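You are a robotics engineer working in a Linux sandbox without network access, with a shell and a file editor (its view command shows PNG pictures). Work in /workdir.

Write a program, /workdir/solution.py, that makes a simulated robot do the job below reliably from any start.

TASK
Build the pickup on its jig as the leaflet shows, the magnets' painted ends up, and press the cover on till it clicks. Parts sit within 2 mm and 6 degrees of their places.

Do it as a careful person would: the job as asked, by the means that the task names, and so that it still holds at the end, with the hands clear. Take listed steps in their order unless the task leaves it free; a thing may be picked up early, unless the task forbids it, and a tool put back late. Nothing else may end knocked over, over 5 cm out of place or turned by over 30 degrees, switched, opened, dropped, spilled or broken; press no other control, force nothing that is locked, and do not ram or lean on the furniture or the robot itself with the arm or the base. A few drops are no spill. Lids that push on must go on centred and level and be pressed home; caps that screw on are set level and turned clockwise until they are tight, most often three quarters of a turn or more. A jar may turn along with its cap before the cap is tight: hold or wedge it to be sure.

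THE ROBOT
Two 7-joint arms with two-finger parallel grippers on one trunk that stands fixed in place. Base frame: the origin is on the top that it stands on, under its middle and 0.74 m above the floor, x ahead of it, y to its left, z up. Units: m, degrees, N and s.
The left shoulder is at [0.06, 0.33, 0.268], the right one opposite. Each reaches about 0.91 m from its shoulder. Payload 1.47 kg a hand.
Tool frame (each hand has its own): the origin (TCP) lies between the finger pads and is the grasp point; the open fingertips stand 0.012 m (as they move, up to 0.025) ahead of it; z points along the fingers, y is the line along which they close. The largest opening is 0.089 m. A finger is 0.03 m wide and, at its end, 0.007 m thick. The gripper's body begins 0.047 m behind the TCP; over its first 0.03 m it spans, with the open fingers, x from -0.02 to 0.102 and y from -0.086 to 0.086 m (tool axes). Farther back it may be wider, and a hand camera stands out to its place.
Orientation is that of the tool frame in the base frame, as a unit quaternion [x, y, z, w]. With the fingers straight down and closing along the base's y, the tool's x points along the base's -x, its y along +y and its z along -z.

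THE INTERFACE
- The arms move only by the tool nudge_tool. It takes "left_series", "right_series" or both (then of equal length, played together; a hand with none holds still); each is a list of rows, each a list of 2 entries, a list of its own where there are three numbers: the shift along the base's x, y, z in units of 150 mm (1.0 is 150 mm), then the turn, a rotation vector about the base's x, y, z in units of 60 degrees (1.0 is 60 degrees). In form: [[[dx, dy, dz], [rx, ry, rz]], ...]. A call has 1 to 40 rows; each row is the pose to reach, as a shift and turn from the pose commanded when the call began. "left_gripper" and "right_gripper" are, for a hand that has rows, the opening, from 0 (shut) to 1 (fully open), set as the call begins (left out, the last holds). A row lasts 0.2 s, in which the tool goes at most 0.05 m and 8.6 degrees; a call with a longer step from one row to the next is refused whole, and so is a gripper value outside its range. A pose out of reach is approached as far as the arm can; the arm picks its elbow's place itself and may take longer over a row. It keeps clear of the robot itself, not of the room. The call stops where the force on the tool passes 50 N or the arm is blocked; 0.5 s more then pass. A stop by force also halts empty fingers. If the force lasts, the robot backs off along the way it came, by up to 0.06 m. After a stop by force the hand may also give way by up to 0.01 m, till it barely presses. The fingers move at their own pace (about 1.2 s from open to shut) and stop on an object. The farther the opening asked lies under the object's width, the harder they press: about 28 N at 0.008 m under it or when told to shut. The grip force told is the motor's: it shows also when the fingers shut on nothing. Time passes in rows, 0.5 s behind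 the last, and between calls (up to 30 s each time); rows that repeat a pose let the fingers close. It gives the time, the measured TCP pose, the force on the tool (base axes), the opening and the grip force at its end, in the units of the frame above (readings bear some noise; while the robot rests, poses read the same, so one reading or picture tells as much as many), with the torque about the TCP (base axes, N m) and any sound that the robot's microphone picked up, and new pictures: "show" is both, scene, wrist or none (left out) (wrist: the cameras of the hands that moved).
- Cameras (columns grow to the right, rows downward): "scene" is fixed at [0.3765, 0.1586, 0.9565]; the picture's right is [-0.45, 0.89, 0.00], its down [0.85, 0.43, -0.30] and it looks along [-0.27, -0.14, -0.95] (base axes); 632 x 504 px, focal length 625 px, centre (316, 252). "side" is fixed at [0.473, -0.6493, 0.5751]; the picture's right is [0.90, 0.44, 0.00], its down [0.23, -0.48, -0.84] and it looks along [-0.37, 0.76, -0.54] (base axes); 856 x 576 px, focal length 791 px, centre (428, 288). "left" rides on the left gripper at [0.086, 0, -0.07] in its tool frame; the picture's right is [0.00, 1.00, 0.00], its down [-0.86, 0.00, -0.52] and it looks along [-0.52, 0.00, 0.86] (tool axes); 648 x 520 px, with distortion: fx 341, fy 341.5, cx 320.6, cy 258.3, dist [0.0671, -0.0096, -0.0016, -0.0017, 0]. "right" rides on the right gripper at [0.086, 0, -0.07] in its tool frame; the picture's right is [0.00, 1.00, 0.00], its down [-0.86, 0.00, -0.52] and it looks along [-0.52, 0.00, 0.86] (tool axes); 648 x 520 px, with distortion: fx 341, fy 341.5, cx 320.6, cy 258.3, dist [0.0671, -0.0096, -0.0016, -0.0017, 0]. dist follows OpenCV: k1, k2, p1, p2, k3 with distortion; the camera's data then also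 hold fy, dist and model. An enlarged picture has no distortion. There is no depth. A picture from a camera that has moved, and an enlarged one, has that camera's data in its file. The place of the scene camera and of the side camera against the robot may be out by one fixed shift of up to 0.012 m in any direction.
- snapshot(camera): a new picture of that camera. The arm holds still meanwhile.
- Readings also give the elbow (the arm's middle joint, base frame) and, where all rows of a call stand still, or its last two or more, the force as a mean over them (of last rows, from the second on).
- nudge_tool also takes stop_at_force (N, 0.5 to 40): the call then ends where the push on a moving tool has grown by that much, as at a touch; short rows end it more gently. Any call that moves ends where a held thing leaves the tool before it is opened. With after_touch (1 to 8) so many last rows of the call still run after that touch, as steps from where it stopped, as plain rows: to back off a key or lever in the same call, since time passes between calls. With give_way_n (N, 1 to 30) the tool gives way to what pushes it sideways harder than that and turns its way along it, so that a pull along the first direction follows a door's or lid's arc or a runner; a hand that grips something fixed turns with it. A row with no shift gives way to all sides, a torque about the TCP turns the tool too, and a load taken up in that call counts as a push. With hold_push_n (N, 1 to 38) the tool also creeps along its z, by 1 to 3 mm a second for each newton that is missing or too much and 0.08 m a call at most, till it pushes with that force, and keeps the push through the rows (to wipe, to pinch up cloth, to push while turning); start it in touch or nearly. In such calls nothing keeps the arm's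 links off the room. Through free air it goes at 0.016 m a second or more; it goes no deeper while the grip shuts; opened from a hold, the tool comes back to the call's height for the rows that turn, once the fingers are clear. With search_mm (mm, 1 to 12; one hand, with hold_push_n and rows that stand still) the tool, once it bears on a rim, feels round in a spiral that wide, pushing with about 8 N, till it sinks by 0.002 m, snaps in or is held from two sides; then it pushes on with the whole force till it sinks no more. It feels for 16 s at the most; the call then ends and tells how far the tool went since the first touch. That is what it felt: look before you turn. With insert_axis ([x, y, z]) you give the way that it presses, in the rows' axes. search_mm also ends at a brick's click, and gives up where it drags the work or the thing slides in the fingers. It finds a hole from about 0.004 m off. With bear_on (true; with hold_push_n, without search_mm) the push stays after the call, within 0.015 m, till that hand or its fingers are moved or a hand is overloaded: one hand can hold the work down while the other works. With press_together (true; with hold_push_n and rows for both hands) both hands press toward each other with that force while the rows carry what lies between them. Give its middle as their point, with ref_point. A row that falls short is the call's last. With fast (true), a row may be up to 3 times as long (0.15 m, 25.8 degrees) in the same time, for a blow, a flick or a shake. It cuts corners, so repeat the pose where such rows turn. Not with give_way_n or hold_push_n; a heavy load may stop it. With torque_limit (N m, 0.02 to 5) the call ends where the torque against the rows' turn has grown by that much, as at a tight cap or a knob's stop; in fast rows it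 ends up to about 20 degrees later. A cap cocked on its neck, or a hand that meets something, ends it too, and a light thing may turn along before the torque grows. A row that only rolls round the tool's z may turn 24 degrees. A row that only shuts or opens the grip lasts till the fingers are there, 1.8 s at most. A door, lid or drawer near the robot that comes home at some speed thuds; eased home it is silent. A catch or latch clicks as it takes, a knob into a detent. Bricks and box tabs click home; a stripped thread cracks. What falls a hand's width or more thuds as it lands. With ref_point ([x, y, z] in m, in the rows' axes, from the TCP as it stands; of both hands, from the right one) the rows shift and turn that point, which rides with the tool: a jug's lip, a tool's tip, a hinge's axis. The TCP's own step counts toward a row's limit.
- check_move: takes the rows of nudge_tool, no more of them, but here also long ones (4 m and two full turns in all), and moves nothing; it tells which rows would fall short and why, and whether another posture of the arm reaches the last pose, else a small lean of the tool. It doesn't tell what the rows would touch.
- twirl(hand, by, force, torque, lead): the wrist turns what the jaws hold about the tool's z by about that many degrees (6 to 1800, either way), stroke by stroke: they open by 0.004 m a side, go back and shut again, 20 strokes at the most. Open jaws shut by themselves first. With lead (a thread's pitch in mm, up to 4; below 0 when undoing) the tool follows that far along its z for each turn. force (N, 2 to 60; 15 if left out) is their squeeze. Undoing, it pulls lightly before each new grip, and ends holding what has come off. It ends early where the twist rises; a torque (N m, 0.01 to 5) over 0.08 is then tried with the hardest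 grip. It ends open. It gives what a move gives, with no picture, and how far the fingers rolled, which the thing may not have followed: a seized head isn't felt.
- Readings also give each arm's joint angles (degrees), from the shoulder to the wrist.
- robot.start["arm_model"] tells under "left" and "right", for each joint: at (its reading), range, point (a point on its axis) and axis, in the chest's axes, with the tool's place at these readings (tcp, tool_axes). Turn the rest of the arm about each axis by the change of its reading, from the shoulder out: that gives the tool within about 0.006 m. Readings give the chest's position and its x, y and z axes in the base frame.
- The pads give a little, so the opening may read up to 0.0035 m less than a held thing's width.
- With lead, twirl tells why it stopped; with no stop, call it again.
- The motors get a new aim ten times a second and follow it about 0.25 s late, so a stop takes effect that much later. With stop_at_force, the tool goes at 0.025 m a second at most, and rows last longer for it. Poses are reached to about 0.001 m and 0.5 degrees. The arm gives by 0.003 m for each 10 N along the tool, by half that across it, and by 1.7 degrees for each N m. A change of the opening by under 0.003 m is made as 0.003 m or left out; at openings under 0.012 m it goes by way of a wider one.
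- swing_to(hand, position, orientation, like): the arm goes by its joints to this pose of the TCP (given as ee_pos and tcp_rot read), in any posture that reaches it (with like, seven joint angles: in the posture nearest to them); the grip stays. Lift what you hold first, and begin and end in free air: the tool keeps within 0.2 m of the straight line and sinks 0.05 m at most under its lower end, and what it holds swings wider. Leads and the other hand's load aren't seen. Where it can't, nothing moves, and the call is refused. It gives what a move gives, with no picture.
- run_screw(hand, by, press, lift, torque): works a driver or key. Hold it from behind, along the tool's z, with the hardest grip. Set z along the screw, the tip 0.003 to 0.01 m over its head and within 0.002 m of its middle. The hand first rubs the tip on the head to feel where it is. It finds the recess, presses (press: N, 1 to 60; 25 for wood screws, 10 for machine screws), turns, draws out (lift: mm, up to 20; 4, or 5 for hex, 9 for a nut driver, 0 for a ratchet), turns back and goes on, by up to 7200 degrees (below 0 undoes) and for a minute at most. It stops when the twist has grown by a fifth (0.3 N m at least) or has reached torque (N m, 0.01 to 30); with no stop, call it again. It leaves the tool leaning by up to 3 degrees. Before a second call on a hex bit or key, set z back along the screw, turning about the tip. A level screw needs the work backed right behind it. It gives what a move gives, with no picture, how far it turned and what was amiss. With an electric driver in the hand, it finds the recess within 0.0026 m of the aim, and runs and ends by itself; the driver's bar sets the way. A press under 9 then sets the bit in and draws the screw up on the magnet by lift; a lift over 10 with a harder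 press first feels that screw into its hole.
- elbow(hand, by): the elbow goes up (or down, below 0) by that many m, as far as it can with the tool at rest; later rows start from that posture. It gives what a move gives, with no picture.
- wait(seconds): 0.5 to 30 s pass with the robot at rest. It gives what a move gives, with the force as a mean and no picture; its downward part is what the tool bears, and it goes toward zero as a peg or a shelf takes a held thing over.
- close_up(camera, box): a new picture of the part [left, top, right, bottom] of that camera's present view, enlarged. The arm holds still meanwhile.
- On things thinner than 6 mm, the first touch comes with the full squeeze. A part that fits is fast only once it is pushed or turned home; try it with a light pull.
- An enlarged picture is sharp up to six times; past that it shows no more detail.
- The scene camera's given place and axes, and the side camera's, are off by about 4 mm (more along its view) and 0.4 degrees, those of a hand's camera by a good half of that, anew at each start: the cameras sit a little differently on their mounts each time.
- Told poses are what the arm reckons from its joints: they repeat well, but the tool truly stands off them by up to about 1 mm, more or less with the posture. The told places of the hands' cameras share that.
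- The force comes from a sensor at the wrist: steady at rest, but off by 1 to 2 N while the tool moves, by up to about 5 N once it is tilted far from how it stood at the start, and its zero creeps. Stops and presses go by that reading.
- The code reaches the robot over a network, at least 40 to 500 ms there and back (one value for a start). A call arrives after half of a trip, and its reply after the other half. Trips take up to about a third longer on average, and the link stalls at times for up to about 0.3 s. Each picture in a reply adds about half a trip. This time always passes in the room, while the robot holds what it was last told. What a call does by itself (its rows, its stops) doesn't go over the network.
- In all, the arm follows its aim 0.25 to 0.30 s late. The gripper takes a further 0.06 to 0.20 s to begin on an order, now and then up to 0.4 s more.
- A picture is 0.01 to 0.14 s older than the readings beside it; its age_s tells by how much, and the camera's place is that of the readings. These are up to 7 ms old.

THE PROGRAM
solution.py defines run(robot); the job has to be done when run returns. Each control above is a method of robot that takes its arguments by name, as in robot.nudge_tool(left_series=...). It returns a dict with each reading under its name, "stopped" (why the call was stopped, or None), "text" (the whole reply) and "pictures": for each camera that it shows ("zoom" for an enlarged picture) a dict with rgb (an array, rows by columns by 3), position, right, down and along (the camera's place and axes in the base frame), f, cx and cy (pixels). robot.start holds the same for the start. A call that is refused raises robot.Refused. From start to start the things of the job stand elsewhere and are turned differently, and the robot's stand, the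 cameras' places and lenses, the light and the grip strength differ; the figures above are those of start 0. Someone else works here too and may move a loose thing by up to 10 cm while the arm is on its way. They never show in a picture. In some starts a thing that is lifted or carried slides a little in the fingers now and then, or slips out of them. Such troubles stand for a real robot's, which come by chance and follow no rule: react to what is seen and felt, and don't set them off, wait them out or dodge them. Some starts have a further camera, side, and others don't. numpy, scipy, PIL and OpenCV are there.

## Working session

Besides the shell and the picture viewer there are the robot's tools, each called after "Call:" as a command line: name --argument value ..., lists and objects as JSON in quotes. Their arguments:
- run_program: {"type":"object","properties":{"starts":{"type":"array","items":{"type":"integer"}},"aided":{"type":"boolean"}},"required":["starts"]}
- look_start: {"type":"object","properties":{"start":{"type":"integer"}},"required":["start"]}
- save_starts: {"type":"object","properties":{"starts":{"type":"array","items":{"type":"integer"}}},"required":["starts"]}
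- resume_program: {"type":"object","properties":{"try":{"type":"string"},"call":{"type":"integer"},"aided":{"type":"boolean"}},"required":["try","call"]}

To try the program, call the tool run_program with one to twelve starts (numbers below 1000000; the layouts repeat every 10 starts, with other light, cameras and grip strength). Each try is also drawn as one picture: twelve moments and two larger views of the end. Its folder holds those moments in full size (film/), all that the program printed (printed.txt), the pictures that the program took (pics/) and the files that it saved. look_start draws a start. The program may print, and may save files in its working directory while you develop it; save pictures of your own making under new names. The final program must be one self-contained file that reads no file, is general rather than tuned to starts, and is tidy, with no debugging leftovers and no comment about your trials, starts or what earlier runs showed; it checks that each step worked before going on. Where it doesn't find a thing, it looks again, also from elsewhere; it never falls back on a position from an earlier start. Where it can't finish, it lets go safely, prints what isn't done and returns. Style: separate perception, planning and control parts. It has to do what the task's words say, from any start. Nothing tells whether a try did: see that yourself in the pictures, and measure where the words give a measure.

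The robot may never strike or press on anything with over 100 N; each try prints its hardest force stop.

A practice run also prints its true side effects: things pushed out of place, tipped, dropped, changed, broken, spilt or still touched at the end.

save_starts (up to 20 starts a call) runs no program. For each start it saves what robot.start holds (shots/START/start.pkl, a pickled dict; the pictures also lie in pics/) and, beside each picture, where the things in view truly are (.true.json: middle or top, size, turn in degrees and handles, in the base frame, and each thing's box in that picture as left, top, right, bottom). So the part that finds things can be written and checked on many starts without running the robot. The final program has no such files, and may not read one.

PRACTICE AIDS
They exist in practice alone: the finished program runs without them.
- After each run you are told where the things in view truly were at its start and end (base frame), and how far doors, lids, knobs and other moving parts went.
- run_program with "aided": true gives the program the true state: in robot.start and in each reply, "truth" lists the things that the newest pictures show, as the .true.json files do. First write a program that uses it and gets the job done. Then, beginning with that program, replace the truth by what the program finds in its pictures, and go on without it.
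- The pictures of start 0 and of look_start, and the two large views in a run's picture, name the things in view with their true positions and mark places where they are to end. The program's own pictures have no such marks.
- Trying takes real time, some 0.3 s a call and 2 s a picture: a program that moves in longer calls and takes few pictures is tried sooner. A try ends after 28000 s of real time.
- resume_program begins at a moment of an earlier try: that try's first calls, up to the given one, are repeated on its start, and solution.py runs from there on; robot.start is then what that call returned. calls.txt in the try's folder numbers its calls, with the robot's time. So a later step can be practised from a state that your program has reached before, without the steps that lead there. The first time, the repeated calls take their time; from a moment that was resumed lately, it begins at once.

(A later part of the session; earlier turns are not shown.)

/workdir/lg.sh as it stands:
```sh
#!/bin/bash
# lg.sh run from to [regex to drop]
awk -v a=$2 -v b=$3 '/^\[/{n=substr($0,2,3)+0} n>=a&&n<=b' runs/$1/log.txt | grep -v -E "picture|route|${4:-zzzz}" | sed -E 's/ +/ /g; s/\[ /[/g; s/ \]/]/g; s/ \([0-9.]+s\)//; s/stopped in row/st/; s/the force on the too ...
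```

Call:
run_program --starts '[2,3,4,6,8,9,1,0]' --aided true

```text
start 2: the program ran to its end; ended at 852 s after 394 calls; force stops 0; side effects: none; picture: runs/034_start2/film.png
truly, at the start (base frame, m): copper base plate middle [0.124, 0.197, 0.018], turned -90.0 degrees; wound bobbin middle [0.213, 0.226, 0.017], turned 74.0 degrees; blue-tipped pole magnet middle [0.109, -0.151, 0.01], turned 13.0 degrees; blue-tipped pole magnet middle [0.212, -0.156, 0.01], turned -39.0 degrees; red-tipped pole magnet middle [0.136, -0.121, 0.011], turned -144.0 degrees; red-tipped pole magnet middle [0.206, -0.209, 0.011], turned -61.0 degrees; blue-tipped pole magnet middle [0.177, -0.168, 0.02], turned 90.0 degrees; blue-tipped pole magnet middle [0.14, -0.169, 0.01], turned 1.0 degrees; pickup cover middle [0.299, 0.155, 0.013], turned -163.0 degrees; pickup leaflet middle [0.501, -0.013, 0.133], turned -95.0 degrees; magnet rack middle [0.177, -0.18, 0.009], turned -90.0 degrees; pickup parts board middle [0.187, 0.197, 0.009], turned -90.0 degrees; yellow patch lead middle [0.403, -0.516, 0.003]; blue patch lead middle [0.321, -0.516, 0.003]; pickup jig middle [0.167, 0.03, 0.019], turned -90.0 degrees; red patch lead middle [0.239, -0.517, 0.003]
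truly, at the end (base frame, m): copper base plate middle [0.163, 0.03, 0.028], turned -90.0 degrees; wound bobbin middle [0.163, 0.03, 0.037], turned -90.0 degrees; blue-tipped pole magnet middle [0.167, 0.014, 0.039], turned 15.0 degrees; blue-tipped pole magnet middle [0.344, -0.098, 0.003], turned -143.0 degrees; red-tipped pole magnet middle [0.167, 0.035, 0.04], turned -135.0 degrees; red-tipped pole magnet middle [0.167, 0.025, 0.04], turned -12.0 degrees; blue-tipped pole magnet middle [0.168, 0.045, 0.039], turned 85.0 degrees; blue-tipped pole magnet middle [0.168, 0.056, 0.039], turned 9.0 degrees; pickup cover middle [0.299, 0.155, 0.013], turned -163.0 degrees
[59] bobbin: the held thing left the tool
[170] blue magnet in hole 2: the held thing left the tool
[221] blue magnet in hole 1: the held thing left the tool
[271] blue magnet in hole 6: the held thing left the tool
[299] blue magnet in hole 6: no clear way for the left arm
[299] blue magnet in hole 6: no clear way for the left arm
[321] blue magnet in hole 6: no clear way for the left arm
[321] blue magnet in hole 6: no clear way for the left arm
[323] blue magnet in hole 6: the held thing left the tool
[353] blue magnet in hole 6: no clear way for the left arm
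[353] blue magnet in hole 6: no clear way for the left arm
[375] blue magnet in hole 6: no clear way for the left arm
[375] blue magnet in hole 6: no clear way for the left arm
[375] Stopped: gave up on the blue magnet in hole 6. Not done: blue magnet in hole 6, cover.
[386] real 1639 cpu 479 sim 852.1

start 3: the program ran to its end; ended at 712 s after 333 calls; force stops 0; side effects: none; picture: runs/034_start3/film.png
truly, at the start (base frame, m): copper base plate middle [0.114, 0.12, 0.018], turned -90.0 degrees; wound bobbin middle [0.171, 0.171, 0.017], turned 96.0 degrees; blue-tipped pole magnet middle [0.118, -0.195, 0.01], turned 172.0 degrees; blue-tipped pole magnet middle [0.227, -0.328, 0.01], turned 171.0 degrees; red-tipped pole magnet middle [0.209, -0.232, 0.011], turned -23.0 degrees; red-tipped pole magnet middle [0.177, -0.34, 0.021], turned 90.0 degrees; blue-tipped pole magnet middle [0.177, -0.268, 0.02], turned 90.0 degrees; blue-tipped pole magnet middle [0.177, -0.316, 0.02], turned 90.0 degrees; pickup cover middle [0.286, 0.097, 0.011], turned 84.0 degrees; pickup leaflet middle [0.502, -0.035, 0.133], turned -84.0 degrees; red plug middle [0.219, -0.7, 0.006], turned 90.0 degrees; red plug middle [0.259, -0.7, 0.006], turned 86.0 degrees; blue plug middle [0.301, -0.7, 0.006], turned 125.0 degrees; red patch lead middle [0.239, -0.617, 0.003]; blue plug middle [0.341, -0.7, 0.006], turned 87.0 degrees; blue patch lead middle [0.321, -0.616, 0.003]
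truly, at the end (base frame, m): copper base plate middle [0.163, -0.07, 0.028], turned -90.0 degrees; wound bobbin middle [0.163, -0.07, 0.037], turned -90.0 degrees; blue-tipped pole magnet middle [0.167, -0.055, 0.039], turned -170.0 degrees; blue-tipped pole magnet middle [0.167, -0.086, 0.039], turned 165.0 degrees; red-tipped pole magnet middle [0.167, -0.065, 0.04], turned -14.0 degrees; red-tipped pole magnet middle [0.167, -0.075, 0.04], turned 43.0 degrees; blue-tipped pole magnet middle [0.167, -0.044, 0.039], turned 90.0 degrees; blue-tipped pole magnet middle [0.167, -0.096, 0.039], turned 28.0 degrees; pickup cover middle [0.167, -0.07, 0.039], turned -90.0 degrees
[35] base plate: the held thing left the tool
[68] base plate: the held thing left the tool
[128] red magnet in hole 3: the held thing left the tool
[163] red magnet in hole 4: the held thing left the tool
[196] blue magnet in hole 2: the held thing left the tool
[253] blue magnet in hole 1: the held thing left the tool
[326] real 1110 cpu 140 sim 711.6

start 4: the program ran to its end; ended at 670 s after 348 calls; force stops 0; side effects: none; picture: runs/034_start4/film.png
truly, at the start (base frame, m): copper base plate middle [0.108, 0.179, 0.018], turned -92.0 degrees; wound bobbin middle [0.172, 0.177, 0.017], turned -92.0 degrees; blue-tipped pole magnet middle [0.082, 0.063, 0.01], turned 96.0 degrees; blue-tipped pole magnet middle [0.177, -0.192, 0.02], turned 90.0 degrees; red-tipped pole magnet middle [0.223, -0.13, 0.011], turned 86.0 degrees; red-tipped pole magnet middle [0.142, -0.16, 0.011], turned -116.0 degrees; blue-tipped pole magnet middle [0.212, -0.185, 0.01], turned 80.0 degrees; blue-tipped pole magnet middle [0.22, -0.225, 0.01], turned -120.0 degrees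; pickup cover middle [0.284, 0.126, 0.007], turned -119.0 degrees; pickup leaflet middle [0.483, 0.055, 0.133], turned -94.0 degrees; magnet rack middle [0.177, -0.18, 0.009], turned -90.0 degrees; pickup parts board middle [0.171, 0.177, 0.009], turned -92.0 degrees; pickup jig middle [0.167, 0.03, 0.019], turned -90.0 degrees; blue patch lead middle [0.321, -0.516, 0.003]
truly, at the end (base frame, m): copper base plate middle [0.163, 0.03, 0.028], turned -90.0 degrees; wound bobbin middle [0.162, 0.03, 0.037], turned -90.0 degrees; blue-tipped pole magnet middle [0.082, 0.063, 0.01], turned 96.0 degrees; blue-tipped pole magnet middle [0.177, -0.192, 0.02], turned 90.0 degrees; red-tipped pole magnet middle [0.131, 0.024, 0.023], turned 87.0 degrees; red-tipped pole magnet middle [0.166, 0.035, 0.04], turned -9.0 degrees; blue-tipped pole magnet middle [0.212, -0.185, 0.01], turned 80.0 degrees; blue-tipped pole magnet middle [0.22, -0.225, 0.01], turned -120.0 degrees; pickup cover middle [0.284, 0.126, 0.007], turned -119.0 degrees
[36] base plate: the fingers closed to 0.0 mm
[104] red magnet in hole 3: the held thing left the tool
[138] red magnet in hole 3: the held thing left the tool
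[172] red magnet in hole 3: it had to be set down for another grasp
[205] red magnet in hole 4: there is no way of taking it
[224] red magnet in hole 4: there is no way of taking it
[240] red magnet in hole 4: there is no way of taking it
[254] red magnet in hole 4: there is no way of taking it
[270] red magnet in hole 4: there is no way of taking it
[284] red magnet in hole 4: there is no way of taking it
[298] red magnet in hole 4: there is no way of taking it
[312] red magnet in hole 4: there is no way of taking it
[328] red magnet in hole 4: there is no way of taking it
[342] red magnet in hole 4: there is no way of taking it
[342] Stopped: gave up on the red magnet in hole 4. Not done: red magnet in hole 4, blue magnet in hole 2, blue magnet in hole 5, blue magnet in hole 1, blue magnet in hole 6, cover.
[344] real 1101 cpu 180 sim 670.5

start 6: the program ran to its end; ended at 766 s after 387 calls; force stops 0; side effects: none; picture: runs/034_start6/film.png
truly, at the start (base frame, m): copper base plate middle [0.115, 0.2, 0.018], turned -100.0 degrees; wound bobbin middle [0.178, 0.189, 0.017], turned -100.0 degrees; blue-tipped pole magnet middle [0.236, -0.279, 0.01], turned -100.0 degrees; blue-tipped pole magnet middle [0.136, -0.214, 0.01], turned 140.0 degrees; red-tipped pole magnet middle [0.227, -0.163, 0.011], turned 157.0 degrees; red-tipped pole magnet middle [0.141, -0.169, 0.003], turned -90.0 degrees; blue-tipped pole magnet middle [0.219, -0.194, 0.01], turned 11.0 degrees; blue-tipped pole magnet middle [0.177, -0.216, 0.02], turned 90.0 degrees; pickup cover middle [0.28, 0.139, 0.014], turned 164.0 degrees; pickup leaflet middle [0.504, 0.052, 0.133], turned -77.0 degrees; pickup jig middle [0.167, 0.03, 0.019], turned -90.0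 degrees; pickup parts board middle [0.177, 0.189, 0.009], turned -100.0 degrees; magnet rack middle [0.177, -0.18, 0.009], turned -90.0 degrees; yellow patch lead middle [0.403, -0.516, 0.003]; blue patch lead middle [0.321, -0.516, 0.003]
truly, at the end (base frame, m): copper base plate middle [0.163, 0.03, 0.028], turned -90.0 degrees; wound bobbin middle [0.163, 0.03, 0.037], turned -90.0 degrees; blue-tipped pole magnet middle [0.167, 0.046, 0.039], turned -98.0 degrees; red-tipped pole magnet middle [0.167, 0.035, 0.04], turned 170.0 degrees; red-tipped pole magnet middle [0.167, 0.025, 0.04], turned 39.0 degrees; blue-tipped pole magnet middle [0.167, 0.056, 0.039], turned 18.0 degrees; pickup cover middle [0.313, 0.179, 0.01], turned 149.0 degrees
[42] base plate: it had to be set down for another grasp
[143] red magnet in hole 4: the held thing left the tool
[224] blue magnet in hole 5: the held thing left the tool
[255] blue magnet in hole 1: the held thing left the tool
[313] cover: the held thing left the tool
[380] Stopped: the cover is nowhere to be seen. Not done: cover.
[382] real 1200 cpu 144 sim 765.7

start 8: the program ran to its end; ended at 321 s after 141 calls; force stops 0; side effects: none; picture: runs/034_start8/film.png
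truly, at the start (base frame, m): copper base plate middle [0.106, 0.025, 0.018], turned -94.0 degrees; wound bobbin middle [0.17, 0.021, 0.017], turned -94.0 degrees; blue-tipped pole magnet middle [0.25, -0.333, 0.01], turned -125.0 degrees; blue-tipped pole magnet middle [0.177, -0.344, 0.02], turned -145.0 degrees; red-tipped pole magnet middle [0.209, -0.412, 0.011], turned 27.0 degrees; red-tipped pole magnet middle [0.222, -0.379, 0.011], turned 29.0 degrees; blue-tipped pole magnet middle [0.225, -0.327, 0.01], turned -35.0 degrees; blue-tipped pole magnet middle [0.137, -0.409, 0.01], turned -15.0 degrees; pickup cover middle [0.303, -0.074, 0.007], turned -62.0 degrees; pickup leaflet middle [0.496, -0.121, 0.133], turned -79.0 degrees; pickup parts board middle [0.169, 0.021, 0.009], turned -94.0 degrees; red plug middle [0.219, -0.8, 0.006], turned 90.0 degrees; red patch lead middle [0.239, -0.717, 0.003]; pickup jig middle [0.167, -0.17, 0.019], turned -90.0 degrees; red plug middle [0.259, -0.8, 0.006], turned 86.0 degrees; blue plug middle [0.301, -0.8, 0.006], turned 125.0 degrees
truly, at the end (base frame, m): copper base plate middle [0.163, -0.17, 0.028], turned -90.0 degrees; wound bobbin middle [0.164, -0.093, 0.024], turned -91.0 degrees; blue-tipped pole magnet middle [0.25, -0.333, 0.01], turned -125.0 degrees; blue-tipped pole magnet middle [0.177, -0.344, 0.02], turned -145.0 degrees; red-tipped pole magnet middle [0.209, -0.412, 0.011], turned 27.0 degrees; red-tipped pole magnet middle [0.222, -0.379, 0.011], turned 29.0 degrees; blue-tipped pole magnet middle [0.225, -0.327, 0.01], turned -35.0 degrees; blue-tipped pole magnet middle [0.137, -0.409, 0.01], turned -15.0 degrees; pickup cover middle [0.303, -0.074, 0.007], turned -62.0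 degrees
truly, parts that move: shipping box right back ear turns from 90 (shut) to 0 (open) degrees: 0 at the start, 0 to 0 on the way, 0 at the end; shipping box right side turns from 90 (shut) to 0 (open) degrees: 0 at the start, 0 to 0 on the way, 0 at the end; shipping box right lid wing turns from 90 (shut) to 0 (open) degrees: 0 at the start, 0 to 0 on the way, 0 at the end; shipping box back wall turns from 90 (shut) to 0 (open) degrees: -0 at the start, -0 to -0 on the way, -0 at the end; shipping box right front ear turns from 90 (shut) to 0 (open) degrees: -0 at the start, -0 to -0 on the way, -0 at the end; shipping box lid turns from 90 (shut) to 0 (open) degrees: -0 at the start, -0 to -0 on the way, -0 at the end
[70] bobbin: the held thing left the tool
[137] Stopped: the bobbin is nowhere to be seen. Not done: bobbin, red magnet in hole 3, red magnet in hole 4, blue magnet in hole 2, blue magnet in hole 5, blue magnet in hole 1, blue magnet in hole 6, cover.
[139] real 526 cpu 80 sim 320.6

start 9: the program ran to its end; ended at 646 s after 358 calls; force stops 0; side effects: none; picture: runs/034_start9/film.png
truly, at the start (base frame, m): copper base plate middle [0.117, 0.088, 0.018], turned -88.0 degrees; wound bobbin middle [0.181, 0.09, 0.017], turned -88.0 degrees; blue-tipped pole magnet middle [0.099, -0.22, 0.01], turned 129.0 degrees; blue-tipped pole magnet middle [0.208, -0.333, 0.01], turned -140.0 degrees; red-tipped pole magnet middle [0.135, -0.225, 0.011], turned 116.0 degrees; red-tipped pole magnet middle [0.225, -0.312, 0.011], turned -142.0 degrees; blue-tipped pole magnet middle [0.145, -0.268, 0.01], turned 119.0 degrees; blue-tipped pole magnet middle [0.141, -0.247, 0.01], turned 18.0 degrees; pickup cover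 middle [0.31, 0.057, 0.012], turned 31.0 degrees; pickup leaflet middle [0.505, -0.114, 0.133], turned -80.0 degrees; yellow patch lead middle [0.403, -0.616, 0.003]; blue patch lead middle [0.321, -0.616, 0.003]; red patch lead middle [0.239, -0.617, 0.003]; yellow plug middle [0.383, -0.7, 0.006], turned 96.0 degrees; blue plug middle [0.341, -0.7, 0.006], turned 87.0 degrees; yellow plug middle [0.423, -0.7, 0.006], turned 65.0 degrees
truly, at the end (base frame, m): copper base plate middle [0.163, -0.07, 0.028], turned -90.0 degrees; wound bobbin middle [0.163, -0.07, 0.037], turned -90.0 degrees; blue-tipped pole magnet middle [0.167, -0.086, 0.039], turned 159.0 degrees; blue-tipped pole magnet middle [0.167, -0.055, 0.039], turned -48.0 degrees; red-tipped pole magnet middle [0.167, -0.065, 0.04], turned 102.0 degrees; red-tipped pole magnet middle [0.167, -0.075, 0.04], turned 18.0 degrees; blue-tipped pole magnet middle [0.166, -0.096, 0.039], turned 75.0 degrees; blue-tipped pole magnet middle [0.167, -0.044, 0.039], turned 36.0 degrees; pickup cover middle [0.167, -0.071, 0.039], turned -90.0 degrees
[38] base plate: the held thing left the tool
[92] red magnet in hole 3: the held thing left the tool
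[124] red magnet in hole 3: the held thing left the tool
[169] red magnet in hole 4: the held thing left the tool
[280] blue magnet in hole 1: the held thing left the tool
[352] real 1134 cpu 161 sim 646.0

start 1: the program ran to its end; ended at 609 s after 375 calls; force stops 0; side effects: none; picture: runs/034_start1/film.png
truly, at the start (base frame, m): copper base plate middle [0.116, 0.02, 0.018], turned -88.0 degrees; wound bobbin middle [0.18, 0.022, 0.017], turned -88.0 degrees; blue-tipped pole magnet middle [0.103, -0.237, 0.01], turned -164.0 degrees; blue-tipped pole magnet middle [0.208, -0.401, 0.01], turned 106.0 degrees; red-tipped pole magnet middle [0.177, -0.344, 0.021], turned 90.0 degrees; red-tipped pole magnet middle [0.144, -0.406, 0.011], turned 37.0 degrees; blue-tipped pole magnet middle [0.215, -0.369, 0.01], turned -91.0 degrees; blue-tipped pole magnet middle [0.134, -0.431, 0.01], turned -4.0 degrees; pickup cover middle [0.24, 0.025, 0.016], turned -88.0 degrees; pickup leaflet middle [0.477, -0.176, 0.133], turned -76.0 degrees; red plug middle [0.219, -0.8, 0.006], turned 90.0 degrees; red patch lead middle [0.24, -0.717, 0.003]; red plug middle [0.259, -0.8, 0.006], turned 86.0 degrees; blue plug middle [0.301, -0.8, 0.006], turned 125.0 degrees; blue patch lead middle [0.321, -0.716, 0.003]; blue plug middle [0.341, -0.8, 0.006], turned 87.0 degrees
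truly, at the end (base frame, m): copper base plate middle [0.163, -0.17, 0.028], turned -90.0 degrees; wound bobbin middle [0.163, -0.17, 0.037], turned -90.0 degrees; blue-tipped pole magnet middle [0.167, -0.186, 0.039], turned -133.0 degrees; blue-tipped pole magnet middle [0.167, -0.196, 0.039], turned 120.0 degrees; red-tipped pole magnet middle [0.167, -0.165, 0.04], turned 90.0 degrees; red-tipped pole magnet middle [0.167, -0.175, 0.04], turned 132.0 degrees; blue-tipped pole magnet middle [0.167, -0.155, 0.039], turned -3.0 degrees; blue-tipped pole magnet middle [0.167, -0.144, 0.039], turned 58.0 degrees; pickup cover middle [0.167, -0.17, 0.039], turned -90.0 degrees
[38] base plate: the held thing left the tool
[61] base plate: the fingers closed to 0.0 mm
[74] base plate: the fingers closed to 0.0 mm
[229] blue magnet in hole 5: the held thing left the tool
[320] blue magnet in hole 6: the held thing left the tool
[371] real 1011 cpu 129 sim 608.5

start 0: the program ran to its end; ended at 1178 s after 582 calls; force stops 0; side effects: none; picture: runs/034_start0/film.png
truly, at the start (base frame, m): copper base plate middle [0.188, -0.175, 0.018], turned 92.0 degrees; wound bobbin middle [0.113, -0.235, 0.017], turned 162.0 degrees; blue-tipped pole magnet middle [0.219, -0.036, 0.01], turned 3.0 degrees; red-tipped pole magnet middle [0.166, 0.228, 0.011], turned -4.0 degrees; red-tipped pole magnet middle [0.165, 0.171, 0.011], turned 44.0 degrees; blue-tipped pole magnet middle [0.075, 0.136, 0.01], turned -132.0 degrees; blue-tipped pole magnet middle [0.123, 0.216, 0.02], turned -90.0 degrees; pickup cover middle [0.023, -0.14, 0.013], turned -77.0 degrees; pickup parts board middle [0.125, -0.178, 0.009], turned 92.0 degrees; pickup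 jig middle [0.133, -0.03, 0.019], turned 90.0 degrees; magnet rack middle [0.123, 0.18, 0.009], turned 90.0 degrees
truly, at the end (base frame, m): copper base plate middle [0.135, -0.025, 0.028], turned 91.0 degrees; wound bobbin middle [0.135, -0.026, 0.037], turned 91.0 degrees; blue-tipped pole magnet middle [0.219, -0.036, 0.01], turned 3.0 degrees; red-tipped pole magnet middle [0.131, -0.031, 0.04], turned -15.0 degrees; red-tipped pole magnet middle [0.131, -0.021, 0.04], turned 77.0 degrees; blue-tipped pole magnet middle [0.075, 0.136, 0.01], turned -132.0 degrees; blue-tipped pole magnet middle [0.123, 0.216, 0.02], turned -90.0 degrees; pickup cover middle [0.023, -0.14, 0.013], turned -77.0 degrees
[136] red magnet in hole 4: the held thing left the tool
[153] red magnet in hole 4: it is not in its place
[197] red magnet in hole 4: there is no way of taking it
[243] red magnet in hole 4: there is no way of taking it
[312] red magnet in hole 4: it could not be made out well enough to take it
[376] red magnet in hole 4: it could not be made out well enough to take it
[427] red magnet in hole 4: it could not be made out well enough to take it
[471] red magnet in hole 4: it could not be made out well enough to take it
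[519] red magnet in hole 4: it could not be made out well enough to take it
[578] red magnet in hole 4: it could not be made out well enough to take it
[578] Stopped: gave up on the red magnet in hole 4. Not done: red magnet in hole 4, blue magnet in hole 2, blue magnet in hole 5, blue magnet in hole 1, blue magnet in hole 6, cover.
[581] real 1991 cpu 426 sim 1178.1
```

```bash
cd /workdir; ./lg.sh 034_start4 22 37 "^ <|review|swing|explore" | cut -c1-170 | tail -14; ./lg.sh 034_start6 28 42 "^ <|review|swing|explore" | cut -c1-230;  ./lg.sh 034_start1 34 86 "^ <|review|swing|explore|nudge.*\] $" | cut -c1-170
```

```text
 <base p [112.3 179.5 17.6] y-92 t0.4 s1.00/1.00 err[0.3 0.7 0.4] tt0>
[28 69] follow_up <opt right c110 [108.4 179.6 40.8] lean0 yaw-92 g0 [24 34 67 115 -38 57 -157]>
[29 71] nudge r [108.1 179.4 120.9] w 40.0 F [0.4 0.1 0.1] [25 34 67 114 -37 57 -157] 
[30 72] nudge r [107.7 179.6 62.7] w 40.0 F [0.2 0.5 -0.3] [30 39 60 116 -44 51 -154] 
[31 72] measure <base p [111.9 179.3 18.4] y-92 t0.0 s0.76/1.00 err[-0.1 0.5 1.2] tt0>
[31 72] follow_up <opt right c110 [107.9 179.5 41.6] lean0 yaw-92 g0 [25 34 67 114 -38 58 -157]>
[32 73] nudge r [108. 179.1 59.9] w 40.0 F [0.1 0.1 0.] [30 39 59 116 -44 51 -153] 
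[33 76] nudge r [108. 179.6 40.9] w 40.0 F [0.2 0.2 0.2] [32 41 57 116 -46 50 -152] stop_at_force=4 
[34 77] nudge r [108.6 180.2 43.] w 0.0 F [1. 0.8 2.9] [32 41 57 116 -46 49 -152] 
[35 79] nudge r [107.3 180. 42.5] w 40.0 F [-0.4 0.2 2.3] [32 41 57 116 -46 49 -152] 
[36 80] nudge r [107.8 179.4 65.6] w 40.0 F [-0.2 0.1 -0.2] [30 39 60 116 -44 51 -154] 
[36 80] !!!! base plate: the fingers closed to 0.0 mm
[36 80] plan_pick <opt right c82 [107.9 177.6 43.1] lean24 yaw88 g14 [1 74 94 132 -94 66 50]>
[37 83] nudge r [107.7 179.1 121.] w 40.0 F [0. 0. -0.1] [25 34 67 114 -38 57 -158] 
 <board [177.2 190.1 -0.] y80 t0.1 s0.99/0.67 err[0.2 1.1 -4.5] tt0>
 <bobbin [181.4 188.7 10.] y-100 t0.3 s0.98/1.00 err[-0.5 0.4 0.4] tt0>
 <base p [118.6 200.2 17.6] y-100 t0.9 s0.99/1.00 err[-0.3 0.9 0.4] tt0>
[28 77] follow_up <opt right c94 [115.6 204.3 42.1] lean12 yaw-100 g14 [50 16 35 123 -17 32 -164]>
[29 79] nudge r [115.8 204.3 121.] w 40.3 F [0.1 -0.1 -0.1] [48 17 37 123 -18 33 -163] 
[30 81] nudge r [115.8 203.5 63.6] w 40.3 F [-0.1 -0.8 0.3] [52 24 32 124 -27 26 -156] 
[31 81] measure <base p [118.6 200.3 17.3] y-100 t0.0 s0.95/1.00 err[-0.4 1. 0.1] tt0>
[31 81] follow_up <opt right c94 [115.3 204.7 41.8] lean12 yaw-100 g14 [50 16 35 122 -18 33 -162]>
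[32 82] nudge r [115.8 204.9 61.1] w 40.3 F [-0.2 -0.2 0.2] [53 24 31 123 -28 26 -155] 
[33 85] nudge r [115.1 204.7 41.9] w 40.3 F [0.1 -0.3 0.1] [54 27 29 123 -31 24 -153] stop_at_force=4 
[34 87] nudge r [115.2 204.8 42.1] w 30.0 F [0.2 -0.1 0.2] [55 27 28 123 -32 24 -152] 
[35 88] nudge r [115.6 204.8 63.7] w 30.0 F [-0.3 -0.2 -0.3] [52 24 32 123 -28 27 -155] 
[36 88] check SHORT , 21, 22, 23, 24, 25, 26, 27, 28 (row 17: joint 7 at its end (1 is at the shoulder); short by 0.004 m and 128.0 degrees; another posture of the arm reaches the last pose)
[36 88] carry None
[38 91] nudge r [115.4 204.5 64.9] w 30.0 F [0. -0.3 -0.1] [52 24 32 123 -28 27 -155] 
[38 91] glide None 2 drift [0 0 0 0 0 0 0]
[38 91] carry <opt right c195 [115.3 204.8 43.1] lean12 yaw-100 g0 [52 24 32 123 -28 27 -155]>
[39 92] nudge r [115.4 204.5 64.8] w 30.0 F [-0.2 -0.1 0.] [52 24 32 123 -28 27 -155] 
[40 96] nudge r [115.5 205.3 41.8] w 30.0 F [0. -0.3 0.8] [54 27 29 123 -32 24 -152] stop_at_force=4 st 14 (right hand): touch
[41 97] nudge r [115.5 205.3 41.8] w 39.9 F [0.1 -0.1 0.2] [54 27 29 123 -32 24 -152] 
[42 99] nudge r [115.2 204.8 65.8] w 39.9 F [0.3 -0.2 0.3] [52 24 32 123 -29 27 -155] 
[42 99] set_aside None
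[42 99] !!!! base plate: it had to be set down for another grasp
[42 99] plan_pick <opt left c89 [115.3 204.7 41.8] lean12 yaw-100 g14 [168 51 -119 159 -144 -63 94]>
[34 81] nudge r [115. 27.8 42.2] w 40.2 F [0.2 0.9 1.3] [24 59 72 113 -46 94 -151] stop_at_force=4 
[35 82] nudge r [115. 27.8 42.3] w 30.0 F [0.3 0.8 1.6] [24 59 72 113 -46 94 -151] 
[36 84] nudge r [115.4 27.5 64.] w 30.0 F [0.8 0.7 0.8] [22 57 74 113 -44 96 -151] 
[37 84] DROP
[38 90] nudge r [204.5 -93.8 63.4] w 0.0 F [0.4 1.1 0.6] [-10 50 83 135 -49 93 -160] 
[38 90] !!!! base plate: the held thing left the tool
[39 91] nudge r [204.5 -93.7 118.9] w 0.0 F [0.9 0.5 0.6] [-16 48 93 133 -43 99 -163] 
 <bobbin [181.6 22.6 4.3] y-88 t0.8 s0.83/1.00 err[-2.3 0.5 -5.1] tt0>
 <cover [240.5 25.5 4.4] y93 t5.1 s0.75/1.00 err[-0.1 0.5 -4.6] tt0>
 <board [177.7 20.6 0.] y93 t0.1 s0.98/0.52>
 <jig [165.3 -171. 0.] y-90 t0.1 s0.87/1.00>
 <board [176.4 22.1 0.] y92 t0.0 s0.96/0.97>
 <base p [216.1 -72.3 14.3] y-79 t10.1 s1.00/1.00 err[-2.8 0.8 9.] tt6>
 <bobbin [181.6 22.4 9.5] y-88 t0.8 s0.83/1.00 err[-2.3 0.3 0.1] tt0>
 <cover [239.7 25.1 10.3] y93 t5.1 s0.75/1.00 err[-0.9 0.2 1.3] tt0>
 <blue m [101.2 -238.4 -0.] y-90 t0.0 s0.96/1.00 err[-1.8 -1.4 -0.5] tt0>
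 <rack [178.5 -380. 0.] y90 t0.0 s0.99/1.00>
 <jig [168.4 -169. -0.] y-90 t0.0 s0.94/1.00>
 <base p [219.7 -74. 10.6] y-79 t3.6 s1.00/1.00 err[0.7 -0.8 5.5] tt6>
 <red ma [145.4 -405.8 0.] y90 t0.0 s1.00/1.00 err[1.4 0.2 0.] tt0>
 <red ma [178.5 -343.9 10.] y90 t0.0 s0.76/0.74 err[1.5 0.1 0.] tt0>
 <blue m [104.2 -236.6 -0.] y-90 t0.0 s1.00/1.00 err[1.2 0.4 -0.5] tt0>
 <blue m [135.4 -431.1 -0.] y90 t0.0 s1.00/1.00 err[1.4 -0.1 -0.5] tt0>
 <blue m [209.5 -401.2 0.] y90 t0.0 s0.97/1.00 err[1.5 -0.2 -0.5] tt0>
 <blue m [216.7 -368.9 0.] y90 t0.0 s1.00/1.00 err[1.7 0.1 -0.5] tt0>
[49 105] plan_pick <opt left c31 [216.3 -76.1 33.8] lean4 yaw-79 g0 [74 5 -5 129 1 49 -11]>
[52 125] nudge l [216.4 -77.8 121.1] w 40.2 F [-0.3 -0.2 -0.1] [74 5 -6 129 1 50 -11] 
 <jig [168.4 -169. -0.] y-90 t0.0 s0.94/1.00 err[1.4 1. -1.] tt0>
 <board [176.9 23.6 0.] y92 t0.1 s0.97/0.43 err[-2.1 1.6 -4.5] tt0>
 <base p [217.7 -73.6 7.3] y-79 t5.5 s0.98/0.99 err[-1.2 -0.4 2.2] tt6>
[53 125] follow_up <opt left c31 [214.4 -76.5 30.4] lean5 yaw-79 g0 [74 6 -5 127 0 52 -10]>
[54 128] nudge l [215.3 -78.2 121.1] w 40.2 F [-0.1 -0.3 0.] [75 6 -5 127 0 52 -10] 
[55 130] nudge l [215.6 -78.5 52.3] w 40.2 F [0. -0.2 0.1] [74 14 -4 130 1 41 -10] 
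[56 130] measure <base p [217.8 -73.3 6.4] y-79 t6.0 s0.94/1.00 err[-1.1 -0.2 1.2] tt6>
[56 130] follow_up <opt left c31 [214.1 -76.5 29.4] lean6 yaw-79 g0 [74 6 -4 127 -1 52 -8]>
[57 130] nudge l [214.3 -78.5 48.4] w 40.2 F [0. -0.2 0.1] [74 15 -5 130 0 41 -8] 
[58 133] nudge l [214.2 -76. 29.3] w 40.2 F [-0.1 -0.2 0.1] [74 17 -4 131 0 38 -8] stop_at_force=4 
[59 135] nudge l [214.4 -76.2 30.4] w 0.0 F [0.7 -0.9 2.5] [74 17 -4 131 0 38 -9] 
[60 136] nudge l [214.5 -76.2 29.1] w 40.2 F [-0.2 -0.2 0.] [74 17 -4 131 0 38 -9] 
[61 138] nudge l [214.4 -76.1 53.3] w 40.2 F [-0.1 -0.2 0.1] [74 14 -4 131 -1 41 -8] 
[61 138] !!!! base plate: the fingers closed to 0.0 mm
[61 138] plan_pick <opt left c37 [214.1 -76.5 29.4] lean6 yaw101 g0 [132 14 -64 127 13 53 161]>
[62 139] nudge l [214.6 -76.4 121.6] w 40.2 F [0.1 -0.3 0.1] [73 6 -4 128 -2 52 -8] 
[65 145] nudge l [214.6 -78.7 120.7] w 40.2 F [-0.1 -0.2 0.2] [136 17 -68 126 17 54 158] 
 <jig [168.4 -169. -0.] y-90 t0.0 s0.94/1.00 err[1.4 1. -1.] tt0>
 <cover [239.6 25.1 10.] y92 t1.4 s1.00/0.46 err[-0.5 0.2 1.] tt0>
 <base p [216.2 -72.9 8.2] y-76 t8.2 s0.97/1.00 err[-0.7 1. 2.8] tt6>
[66 145] follow_up <opt left c37 [212.1 -77.2 30.9] lean8 yaw104 g0 [132 16 -63 125 13 56 164]>
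[67 147] nudge l [211.6 -80.3 120.5] w 40.2 F [0. -0.2 -0.1] [136 19 -68 125 17 57 161] 
[68 148] nudge l [212.5 -80.3 52.1] w 40.2 F [-0.3 -0.2 -0.3] [126 28 -57 127 27 49 155] 
[69 148] measure <base p [216.4 -73.6 6.7] y-76 t7.2 s0.90/1.00 err[-0.4 0.4 1.4] tt6>
[69 148] follow_up <opt left c37 [212.7 -77.4 29.6] lean7 yaw104 g0 [132 15 -63 126 14 55 163]>
[70 149] nudge l [212.6 -79.2 48.3] w 40.2 F [0. -0.2 0.2] [125 28 -56 128 28 47 153] 
[71 151] nudge l [213. -77.8 29.4] w 40.2 F [-0.2 -0.2 -0.2] [123 30 -53 128 31 45 152] stop_at_force=4 
[72 153] nudge l [213.3 -77.8 30.1] w 0.0 F [0.6 -0.5 2.] [123 30 -53 128 31 45 152] 
[73 155] nudge l [213. -77.9 29.7] w 40.2 F [-0.6 -0.4 1.1] [123 30 -53 128 31 45 152] 
[74 156] nudge l [213. -77.4 53.4] w 40.2 F [0. -0.3 0.] [126 26 -57 128 27 47 154] 
[74 156] !!!! base plate: the fingers closed to 0.0 mm
[74 156] plan_pick <opt right c61 [212.7 -77.4 29.6] lean7 yaw104 g0 [136 35 -102 142 -128 -56 74]>
[75 158] nudge l [213. -77.8 121.] w 40.2 F [-0.5 -0.5 0.1] [136 17 -68 126 17 55 161] 
[84 174] nudge r [213.3 -80.5 120.9] w 40.2 F [-0.3 0.7 -0.2] [136 37 -103 143 -126 -57 73] 
 <jig [168.4 -169. -0.] y-90 t0.0 s0.94/1.00 err[1.4 1. -1.] tt0>
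 <cover [240.5 24.4 9.9] y92 t1.3 s0.95/0.54 err[0.5 -0.5 0.9] tt0>
 <base p [240.9 -68.6 7.1] y-75 t6.9 s1.00/1.00 err[0. -0.7 1.9] tt7>
[85 174] plan_pick <opt right c41 [237.7 -72.3 30.1] lean7 yaw105 g0 [124 43 -97 138 -122 -63 66]>
```

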